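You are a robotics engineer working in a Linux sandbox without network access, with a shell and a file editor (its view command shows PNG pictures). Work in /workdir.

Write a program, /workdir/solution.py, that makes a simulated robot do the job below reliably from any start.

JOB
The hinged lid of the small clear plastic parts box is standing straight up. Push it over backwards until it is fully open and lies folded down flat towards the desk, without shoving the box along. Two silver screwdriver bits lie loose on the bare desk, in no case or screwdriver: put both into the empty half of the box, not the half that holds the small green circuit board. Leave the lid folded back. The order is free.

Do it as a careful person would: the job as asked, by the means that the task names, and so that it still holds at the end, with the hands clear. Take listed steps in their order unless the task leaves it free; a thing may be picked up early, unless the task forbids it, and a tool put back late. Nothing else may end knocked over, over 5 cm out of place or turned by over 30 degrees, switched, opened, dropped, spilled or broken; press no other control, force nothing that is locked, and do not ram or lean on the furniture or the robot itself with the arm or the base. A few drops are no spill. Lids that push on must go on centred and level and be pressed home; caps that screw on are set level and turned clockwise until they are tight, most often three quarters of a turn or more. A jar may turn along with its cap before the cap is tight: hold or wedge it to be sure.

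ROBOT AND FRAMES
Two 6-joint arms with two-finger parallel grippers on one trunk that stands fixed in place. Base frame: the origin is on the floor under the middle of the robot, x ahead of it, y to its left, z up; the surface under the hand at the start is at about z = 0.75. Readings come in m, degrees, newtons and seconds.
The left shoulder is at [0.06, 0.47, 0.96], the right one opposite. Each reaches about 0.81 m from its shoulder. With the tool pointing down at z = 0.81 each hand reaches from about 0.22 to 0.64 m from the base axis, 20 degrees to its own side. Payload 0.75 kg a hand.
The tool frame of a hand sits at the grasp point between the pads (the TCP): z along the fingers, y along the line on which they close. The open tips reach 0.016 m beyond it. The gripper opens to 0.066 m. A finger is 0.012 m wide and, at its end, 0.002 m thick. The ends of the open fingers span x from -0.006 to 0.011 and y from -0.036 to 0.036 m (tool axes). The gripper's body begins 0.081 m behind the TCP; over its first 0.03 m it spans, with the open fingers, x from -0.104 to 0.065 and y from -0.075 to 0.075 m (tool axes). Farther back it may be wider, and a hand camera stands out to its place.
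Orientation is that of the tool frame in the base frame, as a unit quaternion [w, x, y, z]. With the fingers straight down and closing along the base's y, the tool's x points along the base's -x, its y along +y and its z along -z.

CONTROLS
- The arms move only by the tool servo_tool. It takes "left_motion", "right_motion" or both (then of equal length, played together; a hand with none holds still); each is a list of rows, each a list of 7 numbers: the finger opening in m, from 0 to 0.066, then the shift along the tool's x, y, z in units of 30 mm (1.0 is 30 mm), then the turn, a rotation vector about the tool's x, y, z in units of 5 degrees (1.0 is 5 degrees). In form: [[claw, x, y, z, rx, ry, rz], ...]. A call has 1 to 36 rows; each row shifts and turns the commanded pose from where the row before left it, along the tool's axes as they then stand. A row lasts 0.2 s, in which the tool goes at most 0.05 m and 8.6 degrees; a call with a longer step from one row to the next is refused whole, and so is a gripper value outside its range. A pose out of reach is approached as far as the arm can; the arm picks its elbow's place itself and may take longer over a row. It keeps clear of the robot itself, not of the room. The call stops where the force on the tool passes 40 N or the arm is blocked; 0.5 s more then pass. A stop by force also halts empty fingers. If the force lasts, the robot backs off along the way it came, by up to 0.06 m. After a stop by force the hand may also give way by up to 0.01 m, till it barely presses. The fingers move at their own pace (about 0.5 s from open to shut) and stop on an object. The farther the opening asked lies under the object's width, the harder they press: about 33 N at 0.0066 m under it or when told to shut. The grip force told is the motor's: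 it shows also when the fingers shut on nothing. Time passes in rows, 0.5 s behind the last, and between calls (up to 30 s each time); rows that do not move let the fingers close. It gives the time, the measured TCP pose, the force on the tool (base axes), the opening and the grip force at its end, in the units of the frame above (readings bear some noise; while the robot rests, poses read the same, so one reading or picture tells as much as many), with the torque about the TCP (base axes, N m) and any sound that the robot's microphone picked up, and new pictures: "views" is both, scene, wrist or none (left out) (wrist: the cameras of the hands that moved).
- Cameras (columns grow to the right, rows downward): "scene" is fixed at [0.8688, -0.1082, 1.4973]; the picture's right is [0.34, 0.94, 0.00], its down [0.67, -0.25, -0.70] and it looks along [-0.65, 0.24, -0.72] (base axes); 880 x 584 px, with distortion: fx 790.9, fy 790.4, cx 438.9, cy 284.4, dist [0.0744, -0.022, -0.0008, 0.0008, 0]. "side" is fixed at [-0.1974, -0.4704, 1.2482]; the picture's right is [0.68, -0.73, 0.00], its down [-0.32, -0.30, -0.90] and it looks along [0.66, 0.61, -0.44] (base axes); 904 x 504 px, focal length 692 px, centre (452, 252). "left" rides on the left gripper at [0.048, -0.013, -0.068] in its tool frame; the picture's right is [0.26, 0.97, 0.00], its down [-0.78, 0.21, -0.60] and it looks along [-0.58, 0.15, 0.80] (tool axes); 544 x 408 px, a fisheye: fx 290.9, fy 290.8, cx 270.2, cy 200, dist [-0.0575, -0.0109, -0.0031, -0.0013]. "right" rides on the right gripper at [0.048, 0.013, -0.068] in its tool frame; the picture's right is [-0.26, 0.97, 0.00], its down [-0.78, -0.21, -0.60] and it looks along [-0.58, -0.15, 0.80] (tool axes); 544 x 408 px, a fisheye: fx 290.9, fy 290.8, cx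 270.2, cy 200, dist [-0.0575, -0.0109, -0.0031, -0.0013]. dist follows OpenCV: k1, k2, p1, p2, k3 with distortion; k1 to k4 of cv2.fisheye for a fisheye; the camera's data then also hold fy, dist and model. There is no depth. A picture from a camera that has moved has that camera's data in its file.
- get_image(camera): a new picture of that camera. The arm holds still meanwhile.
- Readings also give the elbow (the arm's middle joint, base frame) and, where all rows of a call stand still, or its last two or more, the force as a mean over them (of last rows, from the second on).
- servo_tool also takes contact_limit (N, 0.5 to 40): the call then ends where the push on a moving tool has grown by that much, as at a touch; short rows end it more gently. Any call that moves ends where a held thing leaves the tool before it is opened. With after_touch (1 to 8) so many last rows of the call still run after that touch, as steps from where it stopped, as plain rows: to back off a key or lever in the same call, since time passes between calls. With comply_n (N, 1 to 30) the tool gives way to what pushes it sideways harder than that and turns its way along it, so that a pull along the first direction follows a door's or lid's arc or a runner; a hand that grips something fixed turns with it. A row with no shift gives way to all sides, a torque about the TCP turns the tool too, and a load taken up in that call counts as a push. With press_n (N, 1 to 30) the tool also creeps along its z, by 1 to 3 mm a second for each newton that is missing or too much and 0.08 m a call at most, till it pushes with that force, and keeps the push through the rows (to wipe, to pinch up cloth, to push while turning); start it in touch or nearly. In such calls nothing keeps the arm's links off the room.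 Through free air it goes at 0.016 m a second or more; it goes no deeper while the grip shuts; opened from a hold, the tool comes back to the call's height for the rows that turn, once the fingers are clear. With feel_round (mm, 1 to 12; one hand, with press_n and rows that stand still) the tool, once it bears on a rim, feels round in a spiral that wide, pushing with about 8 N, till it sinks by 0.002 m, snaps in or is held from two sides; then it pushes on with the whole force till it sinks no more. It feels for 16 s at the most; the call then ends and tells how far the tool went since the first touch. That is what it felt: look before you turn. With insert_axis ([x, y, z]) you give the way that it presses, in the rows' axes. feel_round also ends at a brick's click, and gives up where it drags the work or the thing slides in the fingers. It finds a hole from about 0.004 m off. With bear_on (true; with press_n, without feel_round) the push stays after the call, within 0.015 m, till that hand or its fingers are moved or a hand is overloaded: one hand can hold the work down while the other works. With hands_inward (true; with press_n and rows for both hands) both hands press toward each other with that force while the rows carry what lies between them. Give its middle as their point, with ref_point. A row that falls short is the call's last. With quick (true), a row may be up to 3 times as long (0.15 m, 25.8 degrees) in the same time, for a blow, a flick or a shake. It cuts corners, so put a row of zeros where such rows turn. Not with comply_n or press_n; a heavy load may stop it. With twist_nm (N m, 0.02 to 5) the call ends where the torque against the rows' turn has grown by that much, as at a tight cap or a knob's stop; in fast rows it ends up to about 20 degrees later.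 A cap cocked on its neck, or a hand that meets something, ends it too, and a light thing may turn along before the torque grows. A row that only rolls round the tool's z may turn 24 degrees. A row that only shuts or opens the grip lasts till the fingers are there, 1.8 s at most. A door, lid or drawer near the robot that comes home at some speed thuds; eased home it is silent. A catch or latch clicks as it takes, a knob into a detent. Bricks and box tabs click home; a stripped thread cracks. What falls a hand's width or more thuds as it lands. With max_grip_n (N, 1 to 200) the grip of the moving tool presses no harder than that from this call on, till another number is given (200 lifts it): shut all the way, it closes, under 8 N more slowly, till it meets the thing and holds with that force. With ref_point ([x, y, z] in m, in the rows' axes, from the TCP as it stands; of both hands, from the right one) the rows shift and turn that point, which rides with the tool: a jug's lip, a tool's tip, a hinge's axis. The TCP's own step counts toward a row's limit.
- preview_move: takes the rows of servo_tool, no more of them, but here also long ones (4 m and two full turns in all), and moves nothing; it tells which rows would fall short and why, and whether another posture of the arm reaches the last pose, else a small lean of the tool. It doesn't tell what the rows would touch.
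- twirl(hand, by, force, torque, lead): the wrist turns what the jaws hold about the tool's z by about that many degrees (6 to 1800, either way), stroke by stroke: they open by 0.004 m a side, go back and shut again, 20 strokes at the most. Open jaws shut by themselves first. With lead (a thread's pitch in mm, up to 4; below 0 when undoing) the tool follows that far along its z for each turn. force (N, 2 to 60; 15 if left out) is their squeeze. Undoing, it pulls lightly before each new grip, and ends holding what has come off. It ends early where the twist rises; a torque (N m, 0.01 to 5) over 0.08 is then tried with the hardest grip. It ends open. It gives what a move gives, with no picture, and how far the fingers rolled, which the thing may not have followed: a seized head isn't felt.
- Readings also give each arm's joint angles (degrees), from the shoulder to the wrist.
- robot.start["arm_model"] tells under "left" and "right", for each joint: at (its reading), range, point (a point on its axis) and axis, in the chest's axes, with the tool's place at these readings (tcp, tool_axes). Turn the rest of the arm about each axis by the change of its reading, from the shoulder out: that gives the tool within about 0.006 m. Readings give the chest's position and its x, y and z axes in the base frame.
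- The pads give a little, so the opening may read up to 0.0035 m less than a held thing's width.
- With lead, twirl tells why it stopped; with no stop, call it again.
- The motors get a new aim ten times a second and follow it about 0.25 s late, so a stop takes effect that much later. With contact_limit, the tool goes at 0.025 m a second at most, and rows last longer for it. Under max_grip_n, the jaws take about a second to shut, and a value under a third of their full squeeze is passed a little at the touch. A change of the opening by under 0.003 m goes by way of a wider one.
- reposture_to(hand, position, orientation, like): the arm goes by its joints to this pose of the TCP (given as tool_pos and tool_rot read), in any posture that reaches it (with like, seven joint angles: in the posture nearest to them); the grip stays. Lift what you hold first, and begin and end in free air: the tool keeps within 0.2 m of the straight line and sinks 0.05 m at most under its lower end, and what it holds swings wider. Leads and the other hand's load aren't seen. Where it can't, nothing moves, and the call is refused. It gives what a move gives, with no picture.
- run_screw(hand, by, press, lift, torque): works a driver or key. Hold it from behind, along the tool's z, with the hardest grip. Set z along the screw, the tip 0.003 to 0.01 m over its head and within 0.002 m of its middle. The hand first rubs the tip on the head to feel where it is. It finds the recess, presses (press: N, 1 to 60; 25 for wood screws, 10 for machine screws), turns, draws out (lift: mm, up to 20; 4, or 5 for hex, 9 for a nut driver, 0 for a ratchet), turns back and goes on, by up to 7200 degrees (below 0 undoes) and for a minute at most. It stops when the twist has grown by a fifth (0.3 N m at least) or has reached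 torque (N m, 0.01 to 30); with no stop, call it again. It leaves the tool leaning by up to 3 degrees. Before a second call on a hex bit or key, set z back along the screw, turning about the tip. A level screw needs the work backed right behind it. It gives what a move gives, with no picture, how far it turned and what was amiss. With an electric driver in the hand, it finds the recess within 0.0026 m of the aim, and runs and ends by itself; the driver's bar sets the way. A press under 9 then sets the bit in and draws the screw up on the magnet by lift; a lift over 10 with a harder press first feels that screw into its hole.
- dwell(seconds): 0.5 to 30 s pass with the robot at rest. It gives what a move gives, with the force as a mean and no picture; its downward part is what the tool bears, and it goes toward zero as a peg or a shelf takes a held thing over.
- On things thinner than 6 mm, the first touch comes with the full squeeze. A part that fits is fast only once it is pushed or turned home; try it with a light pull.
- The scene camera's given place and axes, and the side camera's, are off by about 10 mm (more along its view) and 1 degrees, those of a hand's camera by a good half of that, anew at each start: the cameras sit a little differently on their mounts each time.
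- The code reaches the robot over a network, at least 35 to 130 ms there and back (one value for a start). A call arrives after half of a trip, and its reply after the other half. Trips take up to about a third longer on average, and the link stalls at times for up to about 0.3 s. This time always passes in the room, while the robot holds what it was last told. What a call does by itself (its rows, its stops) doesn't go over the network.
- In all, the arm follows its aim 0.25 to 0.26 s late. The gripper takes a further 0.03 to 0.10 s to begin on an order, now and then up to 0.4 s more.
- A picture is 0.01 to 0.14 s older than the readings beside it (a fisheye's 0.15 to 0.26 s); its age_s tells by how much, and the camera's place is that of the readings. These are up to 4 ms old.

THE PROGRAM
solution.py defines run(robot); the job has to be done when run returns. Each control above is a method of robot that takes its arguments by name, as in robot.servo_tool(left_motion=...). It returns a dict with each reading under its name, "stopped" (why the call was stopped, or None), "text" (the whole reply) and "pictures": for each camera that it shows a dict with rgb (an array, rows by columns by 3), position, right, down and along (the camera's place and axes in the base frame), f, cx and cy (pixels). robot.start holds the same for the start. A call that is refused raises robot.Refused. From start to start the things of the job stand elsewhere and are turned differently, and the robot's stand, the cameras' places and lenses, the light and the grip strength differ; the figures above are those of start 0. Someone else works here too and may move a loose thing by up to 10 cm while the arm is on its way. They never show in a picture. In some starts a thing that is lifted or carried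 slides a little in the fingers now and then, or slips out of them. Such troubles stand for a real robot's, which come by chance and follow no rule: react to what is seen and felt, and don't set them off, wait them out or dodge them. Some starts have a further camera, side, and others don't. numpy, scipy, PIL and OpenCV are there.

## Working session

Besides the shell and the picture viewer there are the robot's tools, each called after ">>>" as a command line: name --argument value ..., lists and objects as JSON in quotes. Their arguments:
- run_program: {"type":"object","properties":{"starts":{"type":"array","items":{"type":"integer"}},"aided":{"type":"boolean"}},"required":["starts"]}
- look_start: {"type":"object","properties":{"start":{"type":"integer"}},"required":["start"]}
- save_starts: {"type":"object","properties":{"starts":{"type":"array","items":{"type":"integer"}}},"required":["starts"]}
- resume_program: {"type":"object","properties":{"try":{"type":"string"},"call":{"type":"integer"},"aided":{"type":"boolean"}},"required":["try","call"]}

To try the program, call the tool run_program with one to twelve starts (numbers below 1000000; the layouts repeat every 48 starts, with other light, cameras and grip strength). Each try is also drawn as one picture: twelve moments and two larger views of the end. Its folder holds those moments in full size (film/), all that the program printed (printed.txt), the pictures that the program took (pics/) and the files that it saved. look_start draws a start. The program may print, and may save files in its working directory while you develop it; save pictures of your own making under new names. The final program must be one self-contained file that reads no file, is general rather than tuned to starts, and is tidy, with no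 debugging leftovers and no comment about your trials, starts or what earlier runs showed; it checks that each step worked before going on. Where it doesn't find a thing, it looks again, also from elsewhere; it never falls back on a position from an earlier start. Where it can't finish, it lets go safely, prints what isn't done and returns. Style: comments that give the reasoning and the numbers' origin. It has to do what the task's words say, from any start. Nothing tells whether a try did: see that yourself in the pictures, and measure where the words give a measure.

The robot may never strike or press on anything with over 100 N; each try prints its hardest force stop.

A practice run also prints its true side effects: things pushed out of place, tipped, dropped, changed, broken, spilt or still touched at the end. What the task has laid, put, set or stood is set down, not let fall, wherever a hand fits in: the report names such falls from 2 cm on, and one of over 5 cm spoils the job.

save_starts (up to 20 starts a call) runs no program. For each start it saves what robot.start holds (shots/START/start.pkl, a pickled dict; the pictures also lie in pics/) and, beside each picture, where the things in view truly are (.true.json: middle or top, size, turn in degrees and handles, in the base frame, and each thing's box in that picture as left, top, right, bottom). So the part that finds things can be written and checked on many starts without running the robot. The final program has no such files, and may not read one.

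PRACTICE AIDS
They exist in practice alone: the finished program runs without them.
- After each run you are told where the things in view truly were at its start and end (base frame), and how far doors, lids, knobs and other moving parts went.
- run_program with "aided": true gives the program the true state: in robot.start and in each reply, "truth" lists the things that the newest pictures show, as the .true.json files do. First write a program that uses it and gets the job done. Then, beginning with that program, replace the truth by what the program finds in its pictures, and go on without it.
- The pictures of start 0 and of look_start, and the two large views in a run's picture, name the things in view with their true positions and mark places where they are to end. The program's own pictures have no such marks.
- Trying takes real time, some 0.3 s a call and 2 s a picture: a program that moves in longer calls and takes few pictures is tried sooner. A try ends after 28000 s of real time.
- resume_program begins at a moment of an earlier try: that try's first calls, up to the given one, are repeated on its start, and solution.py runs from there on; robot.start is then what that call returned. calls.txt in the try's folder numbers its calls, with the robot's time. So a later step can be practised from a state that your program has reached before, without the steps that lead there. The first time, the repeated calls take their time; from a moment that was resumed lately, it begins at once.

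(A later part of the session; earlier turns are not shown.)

>>> run_program --starts '[914696,19069,717055,78323,289344,313908,192018,391830,731784,546479,810894,562823]' --aided false

```text
start 914696: the program ran to its end; ended at 356 s after 266 calls; force stops 0; side effects: none; picture: runs/036_start914696/film.png
truly, at the start (base frame, m): clear parts box lid middle [0.414, -0.13, 0.811], turned to 94.8 degrees (shut 0.0, open 170.0); 1.8 mm flat bit middle [0.399, -0.227, 0.752], turned -60.0 degrees; clear parts box top [0.413, -0.079, 0.752], turned 145.0 degrees; 1.8 mm cross bit middle [0.606, 0.204, 0.752], turned 174.0 degrees; soldering station middle [0.435, -0.35, 0.796], turned 90.0 degrees; rear right second propeller blade middle [0.363, 0.164, 0.8], turned to -0.0 degrees (shut 0.0, open 360.0); soldering station power button middle [0.494, -0.381, 0.783], slid to -0.0 (shut 0.0, open 0.002); temperature dial middle [0.503, -0.33, 0.775], turned to -0.0 degrees (shut -60.0, open 60.0); rear right motor middle [0.362, 0.197, 0.794], turned to 0.0 degrees (shut 0.0, open 360.0); rear right first propeller blade middle [0.389, 0.198, 0.8], turned to 0.0 degrees (shut 0.0, open 360.0); tool roll pocket flap middle [0.427, 0.041, 0.758], turned to -0.0 degrees (shut 150.0, open 0.0); rear right drone arm middle [0.373, 0.219, 0.785], turned to 0.0 degrees (shut 0.0, open 100.0); battery door middle [0.391, 0.157, 0.76], turned to -0.0 degrees (shut 75.0, open 0.0); soldering station plug middle [0.472, -0.56, 0.835], turned 180.0 degrees; pry tool middle [0.461, 0.112, 0.771], turned -90.0 degrees; front right second propeller blade middle [0.496, 0.182, 0.821], turned to -0.0 degrees (shut 0.0, open 360.0)
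truly, at the end (base frame, m): clear parts box lid middle [0.392, -0.159, 0.78], turned to 170.0 degrees (shut 0.0, open 170.0); 1.8 mm flat bit middle [0.397, -0.075, 0.754], turned -35.0 degrees; clear parts box top [0.411, -0.079, 0.752], turned 145.0 degrees; 1.8 mm cross bit middle [0.424, -0.084, 0.754], turned 146.0 degrees; chipped propeller blade middle [0.333, 0.348, 0.8], turned to -0.0 degrees (shut 0.0, open 360.0); rear left first propeller blade middle [0.353, 0.352, 0.799], turned to 0.0 degrees (shut 0.0, open 360.0); rear left motor middle [0.342, 0.377, 0.793], turned to 0.0 degrees (shut 0.0, open 360.0); rear left drone arm middle [0.357, 0.359, 0.784], turned to 0.0 degrees (shut 0.0, open 100.0); front left second propeller blade middle [0.459, 0.359, 0.821], turned to 0.0 degrees (shut 0.0, open 360.0); front left first propeller blade middle [0.46, 0.369, 0.819], turned to 0.0 degrees (shut 0.0, open 360.0); soldering station middle [0.435, -0.35, 0.796], turned 90.0 degrees; 4.8 mm nut driver bit middle [0.352, 0.325, 0.767], turned -89.0 degrees; 5 mm nut driver bit middle [0.351, 0.316, 0.767], turned -89.0 degrees; 6 mm nut driver bit middle [0.35, 0.307, 0.767], turned -89.0 degrees; 5.5 mm nut driver bit middle [0.351, 0.298, 0.767], turned -89.0 degrees; front left motor middle [0.471, 0.388, 0.814], turned to -0.0 degrees (shut 0.0, open 360.0)
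truly, parts that move: clear parts box lid turns from 0 (shut) to 170 (open) degrees: 94.8 at the start, 65.2 to 170 on the way, 170 at the end; rear right second propeller blade turns from 0 (shut) to 360 (open) degrees: -0 at the start, -0 to -0 on the way, -0 at the end; soldering station power button slides from 0 (shut) to 2 (open) mm: -0 at the start, -0 to -0 on the way, -0 at the end; temperature dial turns from -60 (shut) to 60 (open) degrees: -0 at the start, -0 to -0 on the way, -0 at the end; rear right motor turns from 0 (shut) to 360 (open) degrees: 0 at the start, 0 to 0 on the way, 0 at the end; rear right first propeller blade turns from 0 (shut) to 360 (open) degrees: 0 at the start, 0 to 0 on the way, 0 at the end; tool roll pocket flap turns from 150 (shut) to 0 (open) degrees: -0 at the start, -0 to -0 on the way, -0 at the end; rear right drone arm turns from 0 (shut) to 100 (open) degrees: 0 at the start, 0 to 0 on the way, 0 at the end
Setback: the fingers missed the bit.
Setback: the box doesn't show in the same place twice.
Done: the lid lies flat and both bits are in the box.

start 19069: the program ran to its end; ended at 235 s after 165 calls; force stops 0; side effects: none; picture: runs/036_start19069/film.png
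truly, at the start (base frame, m): clear parts box lid middle [0.369, 0.002, 0.811], turned to 95.1 degrees (shut 0.0, open 170.0); 1.8 mm flat bit middle [0.349, -0.177, 0.752], turned -60.0 degrees; clear parts box top [0.382, -0.047, 0.752], turned -21.0 degrees; 1.8 mm cross bit middle [0.556, 0.254, 0.752], turned 174.0 degrees; clear parts box middle [0.354, -0.037, 0.761], turned -21.0 degrees; spare motor board middle [0.326, -0.024, 0.755], turned 70.0 degrees; rear right second propeller blade middle [0.313, 0.214, 0.8], turned to -0.0 degrees (shut 0.0, open 360.0); screw of the rear right first propeller blade middle [0.311, 0.248, 0.801], turned -90.0 degrees; rear right first propeller blade middle [0.339, 0.248, 0.8], turned to 0.0 degrees (shut 0.0, open 360.0); rear right motor middle [0.312, 0.247, 0.794], turned to 0.0 degrees (shut 0.0, open 360.0); front right second propeller blade middle [0.446, 0.232, 0.821], turned to -0.0 degrees (shut 0.0, open 360.0); soldering station middle [0.385, -0.3, 0.796], turned 90.0 degrees; rear right drone arm middle [0.323, 0.269, 0.785], turned to 0.0 degrees (shut 0.0, open 100.0); front right motor middle [0.438, 0.262, 0.815], turned to 0.0 degrees (shut 0.0, open 360.0); front right first propeller blade middle [0.463, 0.27, 0.821], turned to -0.0 degrees (shut 0.0, open 360.0); front right drone arm middle [0.432, 0.276, 0.801], turned to 0.0 degrees (shut 0.0, open 100.0)
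truly, at the end (base frame, m): clear parts box lid middle [0.382, 0.035, 0.78], turned to 170.0 degrees (shut 0.0, open 170.0); 1.8 mm flat bit middle [0.368, -0.053, 0.754], turned -11.0 degrees; clear parts box top [0.383, -0.047, 0.752], turned -21.0 degrees; 1.8 mm cross bit middle [0.404, -0.037, 0.754], turned 170.0 degrees; front left second propeller blade middle [0.409, 0.41, 0.821], turned to 0.0 degrees (shut 0.0, open 360.0); front left first propeller blade middle [0.41, 0.419, 0.819], turned to 0.0 degrees (shut 0.0, open 360.0); rear left first propeller blade middle [0.302, 0.402, 0.799], turned to 0.0 degrees (shut 0.0, open 360.0); chipped propeller blade middle [0.283, 0.398, 0.8], turned to -0.0 degrees (shut 0.0, open 360.0); soldering station middle [0.385, -0.3, 0.796], turned 90.0 degrees; camera drone middle [0.387, 0.345, 0.789], turned -87.0 degrees; front left motor middle [0.421, 0.438, 0.814], turned to -0.0 degrees (shut 0.0, open 360.0); rear left motor middle [0.292, 0.427, 0.793], turned to 0.0 degrees (shut 0.0, open 360.0); rear left drone arm middle [0.307, 0.409, 0.784], turned to 0.0 degrees (shut 0.0, open 100.0); front left drone arm middle [0.417, 0.424, 0.8], turned to 0.0 degrees (shut 0.0, open 100.0); rear right first propeller blade middle [0.339, 0.248, 0.8], turned to 0.0 degrees (shut 0.0, open 360.0); 6 mm nut driver bit middle [0.3, 0.357, 0.767], turned -89.0 degrees
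truly, parts that move: clear parts box lid turns from 0 (shut) to 170 (open) degrees: 95.1 at the start, 95.1 to 170 on the way, 170 at the end; rear right second propeller blade turns from 0 (shut) to 360 (open) degrees: -0 at the start, -0 to -0 on the way, -0 at the end; rear right first propeller blade turns from 0 (shut) to 360 (open) degrees: 0 at the start, 0 to 0 on the way, 0 at the end; rear right motor turns from 0 (shut) to 360 (open) degrees: 0 at the start, 0 to 0 on the way, 0 at the end; front right second propeller blade turns from 0 (shut) to 360 (open) degrees: -0 at the start, -0 to -0 on the way, -0 at the end; rear right drone arm turns from 0 (shut) to 100 (open) degrees: 0 at the start, 0 to 0 on the way, 0 at the end; front right motor turns from 0 (shut) to 360 (open) degrees: 0 at the start, 0 to 0 on the way, 0 at the end; front right first propeller blade turns from 0 (shut) to 360 (open) degrees: -0 at the start, -0 to -0 on the way, -0 at the end
Done: the lid lies flat and both bits are in the box.

start 717055: the program ran to its end; ended at 253 s after 175 calls; force stops 0; side effects: none; picture: runs/036_start717055/film.png
truly, at the start (base frame, m): clear parts box lid middle [0.344, -0.038, 0.811], turned to 95.1 degrees (shut 0.0, open 170.0); 1.8 mm flat bit middle [0.349, -0.127, 0.752], turned -60.0 degrees; clear parts box top [0.327, 0.01, 0.752], turned 164.0 degrees; 1.8 mm cross bit middle [0.556, 0.304, 0.752], turned 174.0 degrees; front right second propeller blade middle [0.446, 0.282, 0.821], turned to -0.0 degrees (shut 0.0, open 360.0); rear right second propeller blade middle [0.313, 0.264, 0.8], turned to -0.0 degrees (shut 0.0, open 360.0); front right motor middle [0.438, 0.312, 0.815],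 turned to 0.0 degrees (shut 0.0, open 360.0); rear right first propeller blade middle [0.339, 0.298, 0.8], turned to 0.0 degrees (shut 0.0, open 360.0); pry tool middle [0.411, 0.212, 0.771], turned -90.0 degrees; front right first propeller blade middle [0.463, 0.32, 0.821], turned to -0.0 degrees (shut 0.0, open 360.0); rear right motor middle [0.312, 0.297, 0.794], turned to 0.0 degrees (shut 0.0, open 360.0); tool roll pocket flap middle [0.377, 0.141, 0.758], turned to -0.0 degrees (shut 150.0, open 0.0); soldering station middle [0.385, -0.25, 0.796], turned 90.0 degrees; front right drone arm middle [0.432, 0.326, 0.801], turned to 0.0 degrees (shut 0.0, open 100.0); drone top cover middle [0.411, 0.263, 0.766], turned 97.0 degrees; battery door middle [0.341, 0.257, 0.76], turned to -0.0 degrees (shut 75.0, open 0.0)
truly, at the end (base frame, m): clear parts box lid middle [0.333, -0.072, 0.78], turned to 170.0 degrees (shut 0.0, open 170.0); 1.8 mm flat bit middle [0.33, -0.012, 0.754], turned -13.0 degrees; clear parts box top [0.325, 0.01, 0.752], turned 164.0 degrees; 1.8 mm cross bit middle [0.312, 0.008, 0.754], turned 164.0 degrees; soldering station plug middle [0.422, -0.46, 0.835], turned 180.0 degrees; rear right first propeller blade middle [0.339, 0.298, 0.8], turned to 0.0 degrees (shut 0.0, open 360.0); rear right motor middle [0.312, 0.297, 0.794], turned to 0.0 degrees (shut 0.0, open 360.0); front left second propeller blade middle [0.409, 0.459, 0.821], turned to 0.0 degrees (shut 0.0, open 360.0); rear right drone arm middle [0.323, 0.319, 0.785], turned to 0.0 degrees (shut 0.0, open 100.0); front right motor middle [0.438, 0.312, 0.815], turned to 0.0 degrees (shut 0.0, open 360.0); camera drone middle [0.387, 0.394, 0.789], turned -87.0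 degrees; rear left first propeller blade middle [0.303, 0.452, 0.799], turned to 0.0 degrees (shut 0.0, open 360.0); chipped propeller blade middle [0.283, 0.448, 0.8], turned to -0.0 degrees (shut 0.0, open 360.0); rear right second propeller blade middle [0.313, 0.264, 0.8], turned to -0.0 degrees (shut 0.0, open 360.0); front left first propeller blade middle [0.41, 0.469, 0.819], turned to 0.0 degrees (shut 0.0, open 360.0); front right drone arm middle [0.432, 0.326, 0.801], turned to 0.0 degrees (shut 0.0, open 100.0)
truly, parts that move: clear parts box lid turns from 0 (shut) to 170 (open) degrees: 95.1 at the start, 95.1 to 170 on the way, 170 at the end; front right second propeller blade turns from 0 (shut) to 360 (open) degrees: -0 at the start, -0 to -0 on the way, -0 at the end; rear right second propeller blade turns from 0 (shut) to 360 (open) degrees: -0 at the start, -0 to -0 on the way, -0 at the end; front right motor turns from 0 (shut) to 360 (open) degrees: 0 at the start, 0 to 0 on the way, 0 at the end; rear right first propeller blade turns from 0 (shut) to 360 (open) degrees: 0 at the start, 0 to 0 on the way, 0 at the end; front right first propeller blade turns from 0 (shut) to 360 (open) degrees: -0 at the start, -0 to -0 on the way, -0 at the end; rear right motor turns from 0 (shut) to 360 (open) degrees: 0 at the start, 0 to 0 on the way, 0 at the end; tool roll pocket flap turns from 150 (shut) to 0 (open) degrees: -0 at the start, -0 to -0 on the way, -0 at the end
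Done: the lid lies flat and both bits are in the box.

start 78323: the program ran to its end; ended at 209 s after 143 calls; force stops 0; side effects: none; picture: runs/036_start78323/film.png
truly, at the start (base frame, m): clear parts box lid middle [0.485, -0.049, 0.811], turned to 94.8 degrees (shut 0.0, open 170.0); 1.8 mm flat bit middle [0.399, -0.177, 0.752], turned -60.0 degrees; clear parts box top [0.44, -0.072, 0.752], turned -100.0 degrees; 1.8 mm cross bit middle [0.606, 0.254, 0.752], turned 174.0 degrees; clear parts box middle [0.445, -0.043, 0.761], turned -100.0 degrees; rear right second propeller blade middle [0.363, 0.214, 0.8], turned to -0.0 degrees (shut 0.0, open 360.0); screw of the rear right second propeller blade middle [0.366, 0.24, 0.801], turned -90.0 degrees; soldering station middle [0.435, -0.3, 0.796], turned 90.0 degrees; screw of the rear right first propeller blade middle [0.361, 0.248, 0.801], turned -90.0 degrees; rear right motor middle [0.362, 0.247, 0.794], turned to 0.0 degrees (shut 0.0, open 360.0); rear right first propeller blade middle [0.389, 0.248, 0.8], turned to 0.0 degrees (shut 0.0, open 360.0); spare motor board middle [0.451, -0.012, 0.755], turned -9.0 degrees; rear right drone arm middle [0.373, 0.269, 0.785], turned to 0.0 degrees (shut 0.0, open 100.0); front right second propeller blade middle [0.496, 0.232, 0.821], turned to -0.0 degrees (shut 0.0, open 360.0); battery door middle [0.391, 0.207, 0.76], turned to -0.0 degrees (shut 75.0, open 0.0); temperature dial middle [0.503, -0.28, 0.775], turned to -0.0 degrees (shut -60.0, open 60.0)
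truly, at the end (base frame, m): clear parts box lid middle [0.519, -0.054, 0.78], turned to 170.0 degrees (shut 0.0, open 170.0); 1.8 mm flat bit middle [0.437, -0.056, 0.754], turned -102.0 degrees; clear parts box top [0.439, -0.07, 0.752], turned -100.0 degrees; 1.8 mm cross bit middle [0.453, -0.088, 0.754], turned 97.0 degrees; chipped propeller blade middle [0.333, 0.398, 0.8], turned to -0.0 degrees (shut 0.0, open 360.0); rear left first propeller blade middle [0.352, 0.402, 0.799], turned to 0.0 degrees (shut 0.0, open 360.0); rear left motor middle [0.342, 0.427, 0.793], turned to 0.0 degrees (shut 0.0, open 360.0); rear left drone arm middle [0.357, 0.409, 0.784], turned to 0.0 degrees (shut 0.0, open 100.0); front left second propeller blade middle [0.459, 0.41, 0.821], turned to 0.0 degrees (shut 0.0, open 360.0); 6 mm nut driver bit middle [0.35, 0.357, 0.767], turned -89.0 degrees; 5.5 mm nut driver bit middle [0.351, 0.348, 0.767], turned -89.0 degrees; 5 mm nut driver bit middle [0.351, 0.366, 0.767], turned -89.0 degrees; 4.8 mm nut driver bit middle [0.352, 0.375, 0.767], turned -89.0 degrees; 4.5 mm nut driver bit middle [0.35, 0.34, 0.767], turned -89.0 degrees; front left first propeller blade middle [0.46, 0.419, 0.819], turned to 0.0 degrees (shut 0.0, open 360.0); 3.5 mm nut driver bit middle [0.35, 0.331, 0.767], turned -89.0 degrees
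truly, parts that move: clear parts box lid turns from 0 (shut) to 170 (open) degrees: 94.8 at the start, 94.8 to 170 on the way, 170 at the end; rear right second propeller blade turns from 0 (shut) to 360 (open) degrees: -0 at the start, -0 to -0 on the way, -0 at the end; rear right motor turns from 0 (shut) to 360 (open) degrees: 0 at the start, 0 to 0 on the way, 0 at the end; rear right first propeller blade turns from 0 (shut) to 360 (open) degrees: 0 at the start, 0 to 0 on the way, 0 at the end; rear right drone arm turns from 0 (shut) to 100 (open) degrees: 0 at the start, 0 to 0 on the way, 0 at the end; front right second propeller blade turns from 0 (shut) to 360 (open) degrees: -0 at the start, -0 to -0 on the way, -0 at the end; battery door turns from 75 (shut) to 0 (open) degrees: -0 at the start, -0 to -0 on the way, -0 at the end; temperature dial turns from -60 (shut) to 60 (open) degrees: -0 at the start, -0 to -0 on the way, -0 at the end
Done: the lid lies flat and both bits are in the box.

start 289344: the program ran to its end; ended at 239 s after 167 calls; force stops 0; side effects: none; picture: runs/036_start289344/film.png
truly, at the start (base frame, m): clear parts box lid middle [0.344, -0.057, 0.811], turned to 95.8 degrees (shut 0.0, open 170.0); 1.8 mm flat bit middle [0.349, -0.177, 0.752], turned -60.0 degrees; clear parts box top [0.313, -0.012, 0.754], turned -179.0 degrees; 1.8 mm cross bit middle [0.556, 0.254, 0.752], turned 174.0 degrees; rear right second propeller blade middle [0.312, 0.213, 0.799], turned to -0.0 degrees (shut 0.0, open 360.0); screw of the rear right first propeller blade middle [0.311, 0.248, 0.8], turned -90.0 degrees; rear right first propeller blade middle [0.339, 0.248, 0.799], turned to 0.0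 degrees (shut 0.0, open 360.0); front right second propeller blade middle [0.446, 0.232, 0.821], turned to -0.0 degrees (shut 0.0, open 360.0); rear right motor middle [0.312, 0.247, 0.793], turned to -0.0 degrees (shut 0.0, open 360.0); soldering station middle [0.385, -0.3, 0.796], turned 90.0 degrees; front right motor middle [0.438, 0.262, 0.815], turned to -0.0 degrees (shut 0.0, open 360.0); rear right drone arm middle [0.323, 0.268, 0.785], turned to -0.0 degrees (shut 0.0, open 100.0); pry tool middle [0.411, 0.162, 0.77], turned -90.0 degrees; battery door middle [0.341, 0.207, 0.76], turned to -0.0 degrees (shut 75.0, open 0.0); front right first propeller blade middle [0.462, 0.27, 0.821], turned to -0.0 degrees (shut 0.0, open 360.0); front right drone arm middle [0.431, 0.275, 0.801], turned to 0.0 degrees (shut 0.0, open 100.0)
truly, at the end (base frame, m): clear parts box lid middle [0.347, -0.087, 0.78], turned to 168.9 degrees (shut 0.0, open 170.0); 1.8 mm flat bit middle [0.324, -0.01, 0.754], turned 178.0 degrees; clear parts box top [0.315, -0.012, 0.752], turned -178.0 degrees; 1.8 mm cross bit middle [0.308, -0.01, 0.754], turned 1.0 degrees; front left second propeller blade middle [0.409, 0.41, 0.821], turned to 0.0 degrees (shut 0.0, open 360.0); front left first propeller blade middle [0.409, 0.42, 0.819], turned to -0.0 degrees (shut 0.0, open 360.0); rear left first propeller blade middle [0.302, 0.402, 0.799], turned to -0.0 degrees (shut 0.0, open 360.0); chipped propeller blade middle [0.282, 0.399, 0.8], turned to -0.0 degrees (shut 0.0, open 360.0); camera drone middle [0.386, 0.345, 0.789], turned -86.0 degrees; front left motor middle [0.421, 0.439, 0.814], turned to -0.0 degrees (shut 0.0, open 360.0); rear left motor middle [0.292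, 0.428, 0.793], turned to -0.0 degrees (shut 0.0, open 360.0); soldering station middle [0.385, -0.3, 0.796], turned 90.0 degrees; rear left drone arm middle [0.307, 0.409, 0.784], turned to 0.0 degrees (shut 0.0, open 100.0); front left drone arm middle [0.417, 0.425, 0.8], turned to 0.0 degrees (shut 0.0, open 100.0); 6 mm nut driver bit middle [0.3, 0.357, 0.767], turned -89.0 degrees; rear right first propeller blade middle [0.339, 0.248, 0.799], turned to 0.0 degrees (shut 0.0, open 360.0)
truly, parts that move: clear parts box lid turns from 0 (shut) to 170 (open) degrees: 95.8 at the start, 95.8 to 168.9 on the way, 168.9 at the end; rear right second propeller blade turns from 0 (shut) to 360 (open) degrees: -0 at the start, -0 to -0 on the way, -0 at the end; rear right first propeller blade turns from 0 (shut) to 360 (open) degrees: 0 at the start, 0 to 0 on the way, 0 at the end; front right second propeller blade turns from 0 (shut) to 360 (open) degrees: -0 at the start, -0 to -0 on the way, -0 at the end; rear right motor turns from 0 (shut) to 360 (open) degrees: -0 at the start, -0 to -0 on the way, -0 at the end; front right motor turns from 0 (shut) to 360 (open) degrees: -0 at the start, -0 to -0 on the way, -0 at the end; rear right drone arm turns from 0 (shut) to 100 (open) degrees: -0 at the start, -0 to -0 on the way, -0 at the end; battery door turns from 75 (shut) to 0 (open) degrees: -0 at the start, -0 to -0 on the way, -0 at the end
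Done: the lid lies flat and both bits are in the box.

start 313908: the program ran to its end; ended at 245 s after 179 calls; force stops 0; side effects: none; picture: runs/036_start313908/film.png
truly, at the start (base frame, m): clear parts box lid middle [0.428, -0.144, 0.811], turned to 94.8 degrees (shut 0.0, open 170.0); 1.8 mm flat bit middle [0.399, -0.227, 0.752], turned -60.0 degrees; clear parts box top [0.424, -0.093, 0.752], turned 149.0 degrees; 1.8 mm cross bit middle [0.606, 0.204, 0.752], turned 174.0 degrees; rear right second propeller blade middle [0.363, 0.164, 0.8], turned to -0.0 degrees (shut 0.0, open 360.0); tool roll pocket flap middle [0.427, 0.041, 0.758], turned to -0.0 degrees (shut 150.0, open 0.0); pry tool middle [0.461, 0.112, 0.771], turned -90.0 degrees; rear right first propeller blade middle [0.389, 0.198, 0.8], turned to 0.0 degrees (shut 0.0, open 360.0); rear right motor middle [0.362, 0.197, 0.794], turned to 0.0 degrees (shut 0.0, open 360.0); battery door middle [0.391, 0.157, 0.76], turned to -0.0 degrees (shut 75.0, open 0.0); front right second propeller blade middle [0.496, 0.182, 0.821], turned to -0.0 degrees (shut 0.0, open 360.0); small bit case middle [0.508, 0.07, 0.757], turned -61.0 degrees; rear right drone arm middle [0.373, 0.219, 0.785], turned to 0.0 degrees (shut 0.0, open 100.0); drone top cover middle [0.461, 0.163, 0.766], turned 97.0 degrees; clear parts box middle [0.449, -0.108, 0.761], turned 149.0 degrees; front right motor middle [0.488, 0.212, 0.815], turned to 0.0 degrees (shut 0.0, open 360.0)
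truly, at the end (base frame, m): clear parts box lid middle [0.411, -0.174, 0.78], turned to 170.0 degrees (shut 0.0, open 170.0); 1.8 mm flat bit middle [0.422, -0.113, 0.754], turned 150.0 degrees; clear parts box top [0.424, -0.093, 0.752], turned 149.0 degrees; 1.8 mm cross bit middle [0.44, -0.12, 0.754], turned -31.0 degrees; chipped propeller blade middle [0.333, 0.348, 0.8], turned to -0.0 degrees (shut 0.0, open 360.0); rear left first propeller blade middle [0.353, 0.352, 0.799], turned to 0.0 degrees (shut 0.0, open 360.0); rear left motor middle [0.342, 0.377, 0.793], turned to 0.0 degrees (shut 0.0, open 360.0); rear left drone arm middle [0.357, 0.359, 0.784], turned to 0.0 degrees (shut 0.0, open 100.0); front left second propeller blade middle [0.459, 0.359, 0.821], turned to 0.0 degrees (shut 0.0, open 360.0); front left first propeller blade middle [0.46, 0.369, 0.819], turned to 0.0 degrees (shut 0.0, open 360.0); soldering station middle [0.435, -0.35, 0.796], turned 90.0 degrees; 4.8 mm nut driver bit middle [0.352, 0.325, 0.767], turned -89.0 degrees; 5 mm nut driver bit middle [0.351, 0.316, 0.767], turned -89.0 degrees; front left motor middle [0.471, 0.388, 0.814], turned to -0.0 degrees (shut 0.0, open 360.0); 6 mm nut driver bit middle [0.35, 0.307, 0.767], turned -89.0 degrees; 5.5 mm nut driver bit middle [0.351, 0.298, 0.767], turned -89.0 degrees
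truly, parts that move: clear parts box lid turns from 0 (shut) to 170 (open) degrees: 94.8 at the start, 94.8 to 170 on the way, 170 at the end; rear right second propeller blade turns from 0 (shut) to 360 (open) degrees: -0 at the start, -0 to -0 on the way, -0 at the end; tool roll pocket flap turns from 150 (shut) to 0 (open) degrees: -0 at the start, -0 to -0 on the way, -0 at the end; rear right first propeller blade turns from 0 (shut) to 360 (open) degrees: 0 at the start, 0 to 0 on the way, 0 at the end; rear right motor turns from 0 (shut) to 360 (open) degrees: 0 at the start, 0 to 0 on the way, 0 at the end; battery door turns from 75 (shut) to 0 (open) degrees: -0 at the start, -0 to -0 on the way, -0 at the end; front right second propeller blade turns from 0 (shut) to 360 (open) degrees: -0 at the start, -0 to -0 on the way, -0 at the end; rear right drone arm turns from 0 (shut) to 100 (open) degrees: 0 at the start, 0 to 0 on the way, 0 at the end
Done: the lid lies flat and both bits are in the box.

start 192018: the program ran to its end; ended at 253 s after 182 calls; force stops 0; side effects: none; picture: runs/036_start192018/film.png
truly, at the start (base frame, m): clear parts box lid middle [0.353, -0.018, 0.811], turned to 94.8 degrees (shut 0.0, open 170.0); 1.8 mm flat bit middle [0.299, -0.177, 0.752], turned -60.0 degrees; clear parts box top [0.348, -0.069, 0.752], turned -42.0 degrees; 1.8 mm cross bit middle [0.506, 0.254, 0.752], turned 174.0 degrees; front right second propeller blade middle [0.396, 0.232, 0.821], turned to -0.0 degrees (shut 0.0, open 360.0); rear right second propeller blade middle [0.263, 0.214, 0.8], turned to -0.0 degrees (shut 0.0, open 360.0); pry tool middle [0.361, 0.162, 0.771], turned -90.0 degrees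; rear right first propeller blade middle [0.289, 0.248, 0.8], turned to 0.0 degrees (shut 0.0, open 360.0); front right motor middle [0.388, 0.262, 0.815], turned to 0.0 degrees (shut 0.0, open 360.0); tool roll pocket flap middle [0.327, 0.091, 0.758], turned to -0.0 degrees (shut 150.0, open 0.0); front right first propeller blade middle [0.413, 0.27, 0.821], turned to -0.0 degrees (shut 0.0, open 360.0); rear right motor middle [0.262, 0.247, 0.794], turned to 0.0 degrees (shut 0.0, open 360.0); small bit case middle [0.408, 0.12, 0.757], turned -61.0 degrees; drone top cover middle [0.361, 0.213, 0.766], turned 97.0 degrees; battery door middle [0.291, 0.207, 0.76], turned to -0.0 degrees (shut 75.0, open 0.0); front right drone arm middle [0.382, 0.276, 0.801], turned to 0.0 degrees (shut 0.0, open 100.0)
truly, at the end (base frame, m): clear parts box lid middle [0.376, 0.01, 0.78], turned to 170.0 degrees (shut 0.0, open 170.0); 1.8 mm flat bit middle [0.341, -0.064, 0.754], turned -45.0 degrees; clear parts box top [0.347, -0.067, 0.752], turned -42.0 degrees; 1.8 mm cross bit middle [0.362, -0.074, 0.754], turned 138.0 degrees; front left second propeller blade middle [0.359, 0.409, 0.821], turned to 0.0 degrees (shut 0.0, open 360.0); front left first propeller blade middle [0.36, 0.419, 0.819], turned to 0.0 degrees (shut 0.0, open 360.0); front left motor middle [0.371, 0.438, 0.814], turned to -0.0 degrees (shut 0.0, open 360.0); camera drone middle [0.337, 0.344, 0.789], turned -87.0 degrees; soldering station middle [0.335, -0.3, 0.796], turned 90.0 degrees; front left drone arm middle [0.367, 0.424, 0.8], turned to 0.0 degrees (shut 0.0, open 100.0); front right motor middle [0.388, 0.262, 0.815], turned to 0.0 degrees (shut 0.0, open 360.0); front right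 first propeller blade middle [0.413, 0.27, 0.821], turned to -0.0 degrees (shut 0.0, open 360.0); rear left first propeller blade middle [0.253, 0.402, 0.799], turned to 0.0 degrees (shut 0.0, open 360.0); front right drone arm middle [0.382, 0.276, 0.801], turned to 0.0 degrees (shut 0.0, open 100.0); drone camera middle [0.401, 0.354, 0.791], turned to 0.0 degrees (shut 0.0, open -85.0); soldering station plug middle [0.372, -0.51, 0.835], turned 180.0 degrees
truly, parts that move: clear parts box lid turns from 0 (shut) to 170 (open) degrees: 94.8 at the start, 94.8 to 170 on the way, 170 at the end; front right second propeller blade turns from 0 (shut) to 360 (open) degrees: -0 at the start, -0 to -0 on the way, -0 at the end; rear right second propeller blade turns from 0 (shut) to 360 (open) degrees: -0 at the start, -0 to -0 on the way, -0 at the end; rear right first propeller blade turns from 0 (shut) to 360 (open) degrees: 0 at the start, 0 to 0 on the way, 0 at the end; front right motor turns from 0 (shut) to 360 (open) degrees: 0 at the start, 0 to 0 on the way, 0 at the end; tool roll pocket flap turns from 150 (shut) to 0 (open) degrees: -0 at the start, -0 to -0 on the way, -0 at the end; front right first propeller blade turns from 0 (shut) to 360 (open) degrees: -0 at the start, -0 to -0 on the way, -0 at the end; rear right motor turns from 0 (shut) to 360 (open) degrees: 0 at the start, 0 to 0 on the way, 0 at the end
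Done: the lid lies flat and both bits are in the box.

start 391830: the program ran to its end; ended at 216 s after 146 calls; force stops 0; side effects: none; picture: runs/036_start391830/film.png
truly, at the start (base frame, m): clear parts box lid middle [0.403, 0.024, 0.811], turned to 94.8 degrees (shut 0.0, open 170.0); 1.8 mm flat bit middle [0.349, -0.127, 0.752], turned -60.0 degrees; clear parts box top [0.454, 0.027, 0.752], turned 57.0 degrees; 1.8 mm cross bit middle [0.556, 0.304, 0.752], turned 174.0 degrees; soldering station middle [0.385, -0.25, 0.796], turned 90.0 degrees; spare motor board middle [0.42, -0.024, 0.755], turned 147.0 degrees; temperature dial middle [0.453, -0.23, 0.775], turned to -0.0 degrees (shut -60.0, open 60.0); front right second propeller blade middle [0.446, 0.282, 0.821], turned to -0.0 degrees (shut 0.0, open 360.0); rear right second propeller blade middle [0.313, 0.264, 0.8], turned to -0.0 degrees (shut 0.0, open 360.0); rear right first propeller blade middle [0.339, 0.298, 0.8], turned to 0.0 degrees (shut 0.0, open 360.0); clear parts box middle [0.438, 0.002, 0.761], turned 57.0 degrees; soldering station power button middle [0.445, -0.281, 0.783], slid to -0.0 (shut 0.0, open 0.002); front right motor middle [0.438, 0.312, 0.815], turned to 0.0 degrees (shut 0.0, open 360.0); rear right motor middle [0.312, 0.297, 0.794], turned to 0.0 degrees (shut 0.0, open 360.0); front right first propeller blade middle [0.463, 0.32, 0.821], turned to -0.0 degrees (shut 0.0, open 360.0); front right drone arm middle [0.432, 0.326, 0.801], turned to 0.0 degrees (shut 0.0, open 100.0)
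truly, at the end (base frame, m): clear parts box lid middle [0.373, 0.04, 0.78], turned to 170.0 degrees (shut 0.0, open 170.0); 1.8 mm flat bit middle [0.472, 0.044, 0.754], turned -123.0 degrees; clear parts box top [0.453, 0.024, 0.752], turned 57.0 degrees; 1.8 mm cross bit middle [0.455, 0.019, 0.754], turned 56.0 degrees; screw of the rear right first propeller blade middle [0.312, 0.298, 0.801], turned -90.0 degrees; rear right first propeller blade middle [0.339, 0.298, 0.8], turned to 0.0 degrees (shut 0.0, open 360.0); screw of the rear right second propeller blade middle [0.316, 0.29, 0.801], turned -90.0 degrees; screw of the front right first propeller blade middle [0.438, 0.315, 0.822], turned -90.0 degrees; soldering station plug middle [0.422, -0.46, 0.835], turned 180.0 degrees; rear right motor middle [0.312, 0.297, 0.794], turned to 0.0 degrees (shut 0.0, open 360.0); drone power button middle [0.374, 0.37, 0.786], slid to -0.0 (shut 0.0, open 0.001); front left second propeller blade middle [0.409, 0.459, 0.821], turned to 0.0 degrees (shut 0.0, open 360.0); front right motor middle [0.438, 0.312, 0.815], turned to 0.0 degrees (shut 0.0, open 360.0); rear right drone arm middle [0.323, 0.319, 0.785], turned to 0.0 degrees (shut 0.0, open 100.0); camera drone middle [0.387, 0.394, 0.789], turned -87.0 degrees; rear left first propeller blade middle [0.303, 0.452, 0.799], turned to 0.0 degrees (shut 0.0, open 360.0)
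truly, parts that move: clear parts box lid turns from 0 (shut) to 170 (open) degrees: 94.8 at the start, 94.8 to 170 on the way, 170 at the end; temperature dial turns from -60 (shut) to 60 (open) degrees: -0 at the start, -0 to -0 on the way, -0 at the end; front right second propeller blade turns from 0 (shut) to 360 (open) degrees: -0 at the start, -0 to -0 on the way, -0 at the end; rear right second propeller blade turns from 0 (shut) to 360 (open) degrees: -0 at the start, -0 to -0 on the way, -0 at the end; rear right first propeller blade turns from 0 (shut) to 360 (open) degrees: 0 at the start, 0 to 0 on the way, 0 at the end; soldering station power button slides from 0 (shut) to 2 (open) mm: -0 at the start, -0 to -0 on the way, -0 at the end; front right motor turns from 0 (shut) to 360 (open) degrees: 0 at the start, 0 to 0 on the way, 0 at the end; rear right motor turns from 0 (shut) to 360 (open) degrees: 0 at the start, 0 to 0 on the way, 0 at the end
Done: the lid lies flat and both bits are in the box.

start 731784: the program ran to its end; ended at 203 s after 144 calls; force stops 0; side effects: none; picture: runs/036_start731784/film.png
truly, at the start (base frame, m): clear parts box lid middle [0.431, -0.13, 0.811], turned to 94.8 degrees (shut 0.0, open 170.0); 1.8 mm flat bit middle [0.349, -0.227, 0.752], turned -60.0 degrees; clear parts box top [0.396, -0.093, 0.752], turned -172.0 degrees; 1.8 mm cross bit middle [0.556, 0.204, 0.752], turned 174.0 degrees; rear right second propeller blade middle [0.313, 0.164, 0.8], turned to -0.0 degrees (shut 0.0, open 360.0); front right second propeller blade middle [0.446, 0.182, 0.821], turned to -0.0 degrees (shut 0.0, open 360.0); tool roll pocket flap middle [0.377, 0.041, 0.758], turned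 to -0.0 degrees (shut 150.0, open 0.0); pry tool middle [0.411, 0.112, 0.771], turned -90.0 degrees; rear right first propeller blade middle [0.339, 0.198, 0.8], turned to 0.0 degrees (shut 0.0, open 360.0); rear right motor middle [0.312, 0.197, 0.794], turned to 0.0 degrees (shut 0.0, open 360.0); front right motor middle [0.438, 0.212, 0.815], turned to 0.0 degrees (shut 0.0, open 360.0); battery door middle [0.341, 0.157, 0.76], turned to -0.0 degrees (shut 75.0, open 0.0); small bit case middle [0.458, 0.07, 0.757], turned -61.0 degrees; drone top cover middle [0.411, 0.163, 0.766], turned 97.0 degrees; front right first propeller blade middle [0.463, 0.22, 0.821], turned to -0.0 degrees (shut 0.0, open 360.0); rear right drone arm middle [0.323, 0.219, 0.785], turned to 0.0 degrees (shut 0.0, open 100.0)
truly, at the end (base frame, m): clear parts box lid middle [0.433, -0.165, 0.78], turned to 170.0 degrees (shut 0.0, open 170.0); 1.8 mm flat bit middle [0.413, -0.106, 0.754], turned 13.0 degrees; clear parts box top [0.392, -0.095, 0.752], turned -172.0 degrees; 1.8 mm cross bit middle [0.403, -0.114, 0.754], turned -159.0 degrees; front left second propeller blade middle [0.409, 0.359, 0.821], turned to 0.0 degrees (shut 0.0, open 360.0); front left first propeller blade middle [0.41, 0.369, 0.819], turned to 0.0 degrees (shut 0.0, open 360.0); rear left first propeller blade middle [0.303, 0.352, 0.799], turned to 0.0 degrees (shut 0.0, open 360.0); chipped propeller blade middle [0.283, 0.348, 0.8], turned to -0.0 degrees (shut 0.0, open 360.0); front left motor middle [0.421, 0.388, 0.814], turned to -0.0 degrees (shut 0.0, open 360.0); rear left motor middle [0.292, 0.377, 0.793], turned to 0.0 degrees (shut 0.0, open 360.0); soldering station middle [0.385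, -0.35, 0.796], turned 90.0 degrees; rear left drone arm middle [0.307, 0.359, 0.784], turned to 0.0 degrees (shut 0.0, open 100.0); front left drone arm middle [0.417, 0.374, 0.8], turned to 0.0 degrees (shut 0.0, open 100.0); camera drone middle [0.387, 0.294, 0.789], turned -87.0 degrees; 4.8 mm nut driver bit middle [0.302, 0.325, 0.767], turned -89.0 degrees; 5 mm nut driver bit middle [0.301, 0.316, 0.767], turned -89.0 degrees
truly, parts that move: clear parts box lid turns from 0 (shut) to 170 (open) degrees: 94.8 at the start, 94.8 to 170 on the way, 170 at the end; rear right second propeller blade turns from 0 (shut) to 360 (open) degrees: -0 at the start, -0 to -0 on the way, -0 at the end; front right second propeller blade turns from 0 (shut) to 360 (open) degrees: -0 at the start, -0 to -0 on the way, -0 at the end; tool roll pocket flap turns from 150 (shut) to 0 (open) degrees: -0 at the start, -0 to -0 on the way, -0 at the end; rear right first propeller blade turns from 0 (shut) to 360 (open) degrees: 0 at the start, 0 to 0 on the way, 0 at the end; rear right motor turns from 0 (shut) to 360 (open) degrees: 0 at the start, 0 to 0 on the way, 0 at the end; front right motor turns from 0 (shut) to 360 (open) degrees: 0 at the start, 0 to 0 on the way, 0 at the end; battery door turns from 75 (shut) to 0 (open) degrees: -0 at the start, -0 to -0 on the way, -0 at the end
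Done: the lid lies flat and both bits are in the box.

start 546479: the program ran to its end; ended at 217 s after 152 calls; force stops 0; side effects: none; picture: runs/036_start546479/film.png
truly, at the start (base frame, m): clear parts box lid middle [0.491, -0.05, 0.811], turned to 94.8 degrees (shut 0.0, open 170.0); 1.8 mm flat bit middle [0.349, -0.127, 0.752], turned -60.0 degrees; clear parts box top [0.44, -0.05, 0.752], turned -126.0 degrees; 1.8 mm cross bit middle [0.556, 0.304, 0.752], turned 174.0 degrees; soldering station middle [0.385, -0.25, 0.796], turned 90.0 degrees; rear right second propeller blade middle [0.313, 0.264, 0.8], turned to -0.0 degrees (shut 0.0, open 360.0); temperature dial middle [0.453, -0.23, 0.775], turned to -0.0 degrees (shut -60.0, open 60.0); tool roll pocket flap middle [0.377, 0.141, 0.758], turned to -0.0 degrees (shut 150.0, open 0.0); soldering station power button middle [0.445, -0.281, 0.783], slid to -0.0 (shut 0.0, open 0.002); rear right motor middle [0.312, 0.297, 0.794], turned to 0.0 degrees (shut 0.0, open 360.0); rear right first propeller blade middle [0.339, 0.298, 0.8], turned to 0.0 degrees (shut 0.0, open 360.0); pry tool middle [0.411, 0.212, 0.771], turned -90.0 degrees; front right second propeller blade middle [0.446, 0.282, 0.821], turned to -0.0 degrees (shut 0.0, open 360.0); battery door middle [0.341, 0.257, 0.76], turned to -0.0 degrees (shut 75.0, open 0.0); clear parts box middle [0.457, -0.026, 0.761], turned -126.0 degrees; rear right drone arm middle [0.323, 0.319, 0.785], turned to 0.0 degrees (shut 0.0, open 100.0)
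truly, at the end (base frame, m): clear parts box lid middle [0.517, -0.071, 0.78], turned to 170.0 degrees (shut 0.0, open 170.0); 1.8 mm flat bit middle [0.444, -0.043, 0.754], turned 54.0 degrees; clear parts box top [0.437, -0.053, 0.752], turned -124.0 degrees; 1.8 mm cross bit middle [0.437, -0.069, 0.754], turned -125.0 degrees; rear right first propeller blade middle [0.339, 0.298, 0.8], turned to 0.0 degrees (shut 0.0, open 360.0); soldering station plug middle [0.422, -0.46, 0.835], turned 180.0 degrees; rear right motor middle [0.312, 0.297, 0.794], turned to 0.0 degrees (shut 0.0, open 360.0); rear right drone arm middle [0.323, 0.319, 0.785], turned to 0.0 degrees (shut 0.0, open 100.0); front right motor middle [0.438, 0.312, 0.815], turned to 0.0 degrees (shut 0.0, open 360.0); front left second propeller blade middle [0.409, 0.459, 0.821], turned to 0.0 degrees (shut 0.0, open 360.0); camera drone middle [0.387, 0.394, 0.789], turned -87.0 degrees; rear right second propeller blade middle [0.313, 0.264, 0.8], turned to -0.0 degrees (shut 0.0, open 360.0); rear left first propeller blade middle [0.303, 0.452, 0.799], turned to 0.0 degrees (shut 0.0, open 360.0); chipped propeller blade middle [0.283, 0.448, 0.8], turned to -0.0 degrees (shut 0.0, open 360.0); front right drone arm middle [0.432, 0.326, 0.801], turned to 0.0 degrees (shut 0.0, open 100.0); front right first propeller blade middle [0.463, 0.32, 0.821], turned to -0.0 degrees (shut 0.0, open 360.0)
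truly, parts that move: clear parts box lid turns from 0 (shut) to 170 (open) degrees: 94.8 at the start, 94.8 to 170 on the way, 170 at the end; rear right second propeller blade turns from 0 (shut) to 360 (open) degrees: -0 at the start, -0 to -0 on the way, -0 at the end; temperature dial turns from -60 (shut) to 60 (open) degrees: -0 at the start, -0 to -0 on the way, -0 at the end; tool roll pocket flap turns from 150 (shut) to 0 (open) degrees: -0 at the start, -0 to -0 on the way, -0 at the end; soldering station power button slides from 0 (shut) to 2 (open) mm: -0 at the start, -0 to -0 on the way, -0 at the end; rear right motor turns from 0 (shut) to 360 (open) degrees: 0 at the start, 0 to 0 on the way, 0 at the end; rear right first propeller blade turns from 0 (shut) to 360 (open) degrees: 0 at the start, 0 to 0 on the way, 0 at the end; front right second propeller blade turns from 0 (shut) to 360 (open) degrees: -0 at the start, -0 to -0 on the way, -0 at the end
Done: the lid lies flat and both bits are in the box.

start 810894: the program ran to its end; ended at 237 s after 163 calls; force stops 0; side effects: none; picture: runs/036_start810894/film.png
truly, at the start (base frame, m): clear parts box lid middle [0.527, -0.094, 0.811], turned to 94.8 degrees (shut 0.0, open 170.0); 1.8 mm flat bit middle [0.349, -0.227, 0.752], turned -60.0 degrees; clear parts box top [0.505, -0.14, 0.752], turned -61.0 degrees; 1.8 mm cross bit middle [0.556, 0.204, 0.752], turned 174.0 degrees; rear right second propeller blade middle [0.313, 0.164, 0.8], turned to -0.0 degrees (shut 0.0, open 360.0); rear right first propeller blade middle [0.339, 0.198, 0.8], turned to 0.0 degrees (shut 0.0, open 360.0); front right second propeller blade middle [0.446, 0.182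, 0.821], turned to -0.0 degrees (shut 0.0, open 360.0); rear right motor middle [0.312, 0.197, 0.794], turned to 0.0 degrees (shut 0.0, open 360.0); front right motor middle [0.438, 0.212, 0.815], turned to 0.0 degrees (shut 0.0, open 360.0); rear right drone arm middle [0.323, 0.219, 0.785], turned to 0.0 degrees (shut 0.0, open 100.0); pry tool middle [0.411, 0.112, 0.771], turned -90.0 degrees; front right first propeller blade middle [0.463, 0.22, 0.821], turned to -0.0 degrees (shut 0.0, open 360.0); battery door middle [0.341, 0.157, 0.76], turned to -0.0 degrees (shut 75.0, open 0.0); front right drone arm middle [0.432, 0.226, 0.801], turned to 0.0 degrees (shut 0.0, open 100.0); drone top cover middle [0.411, 0.163, 0.766], turned 97.0 degrees; tool roll pocket flap middle [0.377, 0.041, 0.758], turned to -0.0 degrees (shut 150.0, open 0.0)
truly, at the end (base frame, m): clear parts box lid middle [0.556, -0.077, 0.78], turned to 170.0 degrees (shut 0.0, open 170.0); 1.8 mm flat bit middle [0.509, -0.133, 0.754], turned 114.0 degrees; clear parts box top [0.504, -0.14, 0.752], turned -61.0 degrees; 1.8 mm cross bit middle [0.505, -0.154, 0.754], turned -62.0 degrees; front left second propeller blade middle [0.409, 0.359, 0.821], turned to 0.0 degrees (shut 0.0, open 360.0); front left first propeller blade middle [0.41, 0.369, 0.819], turned to 0.0 degrees (shut 0.0, open 360.0); rear left first propeller blade middle [0.303, 0.352, 0.799], turned to 0.0 degrees (shut 0.0, open 360.0); front left motor middle [0.421, 0.388, 0.814], turned to -0.0 degrees (shut 0.0, open 360.0); chipped propeller blade middle [0.283, 0.348, 0.8], turned to -0.0 degrees (shut 0.0, open 360.0); rear left motor middle [0.292, 0.377, 0.793], turned to 0.0 degrees (shut 0.0, open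 360.0); soldering station middle [0.385, -0.35, 0.796], turned 90.0 degrees; front left drone arm middle [0.417, 0.374, 0.8], turned to 0.0 degrees (shut 0.0, open 100.0); rear left drone arm middle [0.307, 0.359, 0.784], turned to 0.0 degrees (shut 0.0, open 100.0); camera drone middle [0.387, 0.294, 0.789], turned -87.0 degrees; 4.8 mm nut driver bit middle [0.302, 0.325, 0.767], turned -89.0 degrees; 5 mm nut driver bit middle [0.301, 0.316, 0.767], turned -89.0 degrees
truly, parts that move: clear parts box lid turns from 0 (shut) to 170 (open) degrees: 94.8 at the start, 94.8 to 170 on the way, 170 at the end; rear right second propeller blade turns from 0 (shut) to 360 (open) degrees: -0 at the start, -0 to -0 on the way, -0 at the end; rear right first propeller blade turns from 0 (shut) to 360 (open) degrees: 0 at the start, 0 to 0 on the way, 0 at the end; front right second propeller blade turns from 0 (shut) to 360 (open) degrees: -0 at the start, -0 to -0 on the way, -0 at the end; rear right motor turns from 0 (shut) to 360 (open) degrees: 0 at the start, 0 to 0 on the way, 0 at the end; front right motor turns from 0 (shut) to 360 (open) degrees: 0 at the start, 0 to 0 on the way, 0 at the end; rear right drone arm turns from 0 (shut) to 100 (open) degrees: 0 at the start, 0 to 0 on the way, 0 at the end; front right first propeller blade turns from 0 (shut) to 360 (open) degrees: -0 at the start, -0 to -0 on the way, -0 at the end
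Done: the lid lies flat and both bits are in the box.

start 562823: the program ran to its end; ended at 241 s after 161 calls; force stops 0; side effects: none; picture: runs/036_start562823/film.png
truly, at the start (base frame, m): clear parts box lid middle [0.298, -0.064, 0.811], turned to 95.4 degrees (shut 0.0, open 170.0); 1.8 mm flat bit middle [0.349, -0.177, 0.752], turned -60.0 degrees; clear parts box top [0.332, -0.026, 0.752], turned 103.0 degrees; 1.8 mm cross bit middle [0.556, 0.254, 0.752], turned 174.0 degrees; rear right second propeller blade middle [0.313, 0.214, 0.8], turned to -0.0 degrees (shut 0.0, open 360.0); soldering station middle [0.385, -0.3, 0.796], turned 90.0 degrees; spare motor board middle [0.344, -0.086, 0.755], turned -167.0 degrees; clear parts box middle [0.338, -0.055, 0.761], turned 103.0 degrees; rear right first propeller blade middle [0.339, 0.248, 0.8], turned to 0.0 degrees (shut 0.0, open 360.0); rear right motor middle [0.312, 0.247, 0.794], turned to 0.0 degrees (shut 0.0, open 360.0); tool roll pocket flap middle [0.377, 0.091, 0.758], turned to -0.0 degrees (shut 150.0, open 0.0); front right second propeller blade middle [0.446, 0.232, 0.821], turned to -0.0 degrees (shut 0.0, open 360.0); pry tool middle [0.411, 0.162, 0.771], turned -90.0 degrees; battery door middle [0.341, 0.207, 0.76], turned to -0.0 degrees (shut 75.0, open 0.0); rear right drone arm middle [0.323, 0.269, 0.785], turned to 0.0 degrees (shut 0.0, open 100.0); temperature dial middle [0.453, -0.28, 0.775], turned to -0.0 degrees (shut -60.0, open 60.0)
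truly, at the end (base frame, m): clear parts box lid middle [0.264, -0.072, 0.78], turned to 170.0 degrees (shut 0.0, open 170.0); 1.8 mm flat bit middle [0.326, -0.032, 0.754], turned -77.0 degrees; clear parts box top [0.332, -0.026, 0.752], turned 103.0 degrees; 1.8 mm cross bit middle [0.318, -0.021, 0.754], turned 105.0 degrees; front left second propeller blade middle [0.409, 0.409, 0.821], turned to 0.0 degrees (shut 0.0, open 360.0); front left first propeller blade middle [0.41, 0.419, 0.819], turned to 0.0 degrees (shut 0.0, open 360.0); rear left first propeller blade middle [0.303, 0.402, 0.799], turned to 0.0 degrees (shut 0.0, open 360.0); chipped propeller blade middle [0.283, 0.398, 0.8], turned to -0.0 degrees (shut 0.0, open 360.0); soldering station middle [0.385, -0.3, 0.796], turned 90.0 degrees; front left motor middle [0.421, 0.438, 0.814], turned to -0.0 degrees (shut 0.0, open 360.0); rear left motor middle [0.292, 0.427, 0.793], turned to 0.0 degrees (shut 0.0, open 360.0); camera drone middle [0.387, 0.344, 0.789], turned -87.0 degrees; rear left drone arm middle [0.307, 0.409, 0.784], turned to 0.0 degrees (shut 0.0, open 100.0); front left drone arm middle [0.417, 0.424, 0.8], turned to 0.0 degrees (shut 0.0, open 100.0); 6 mm nut driver bit middle [0.3, 0.357, 0.767], turned -89.0 degrees; 5 mm nut driver bit middle [0.301, 0.366, 0.767], turned -89.0 degrees
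truly, parts that move: clear parts box lid turns from 0 (shut) to 170 (open) degrees: 95.4 at the start, 95.4 to 170 on the way, 170 at the end; rear right second propeller blade turns from 0 (shut) to 360 (open) degrees: -0 at the start, -0 to -0 on the way, -0 at the end; rear right first propeller blade turns from 0 (shut) to 360 (open) degrees: 0 at the start, 0 to 0 on the way, 0 at the end; rear right motor turns from 0 (shut) to 360 (open) degrees: 0 at the start, 0 to 0 on the way, 0 at the end; tool roll pocket flap turns from 150 (shut) to 0 (open) degrees: -0 at the start, -0 to -0 on the way, -0 at the end; front right second propeller blade turns from 0 (shut) to 360 (open) degrees: -0 at the start, -0 to -0 on the way, -0 at the end; battery door turns from 75 (shut) to 0 (open) degrees: -0 at the start, -0 to -0 on the way, -0 at the end; rear right drone arm turns from 0 (shut) to 100 (open) degrees: 0 at the start, 0 to 0 on the way, 0 at the end
Done: the lid lies flat and both bits are in the box.
```

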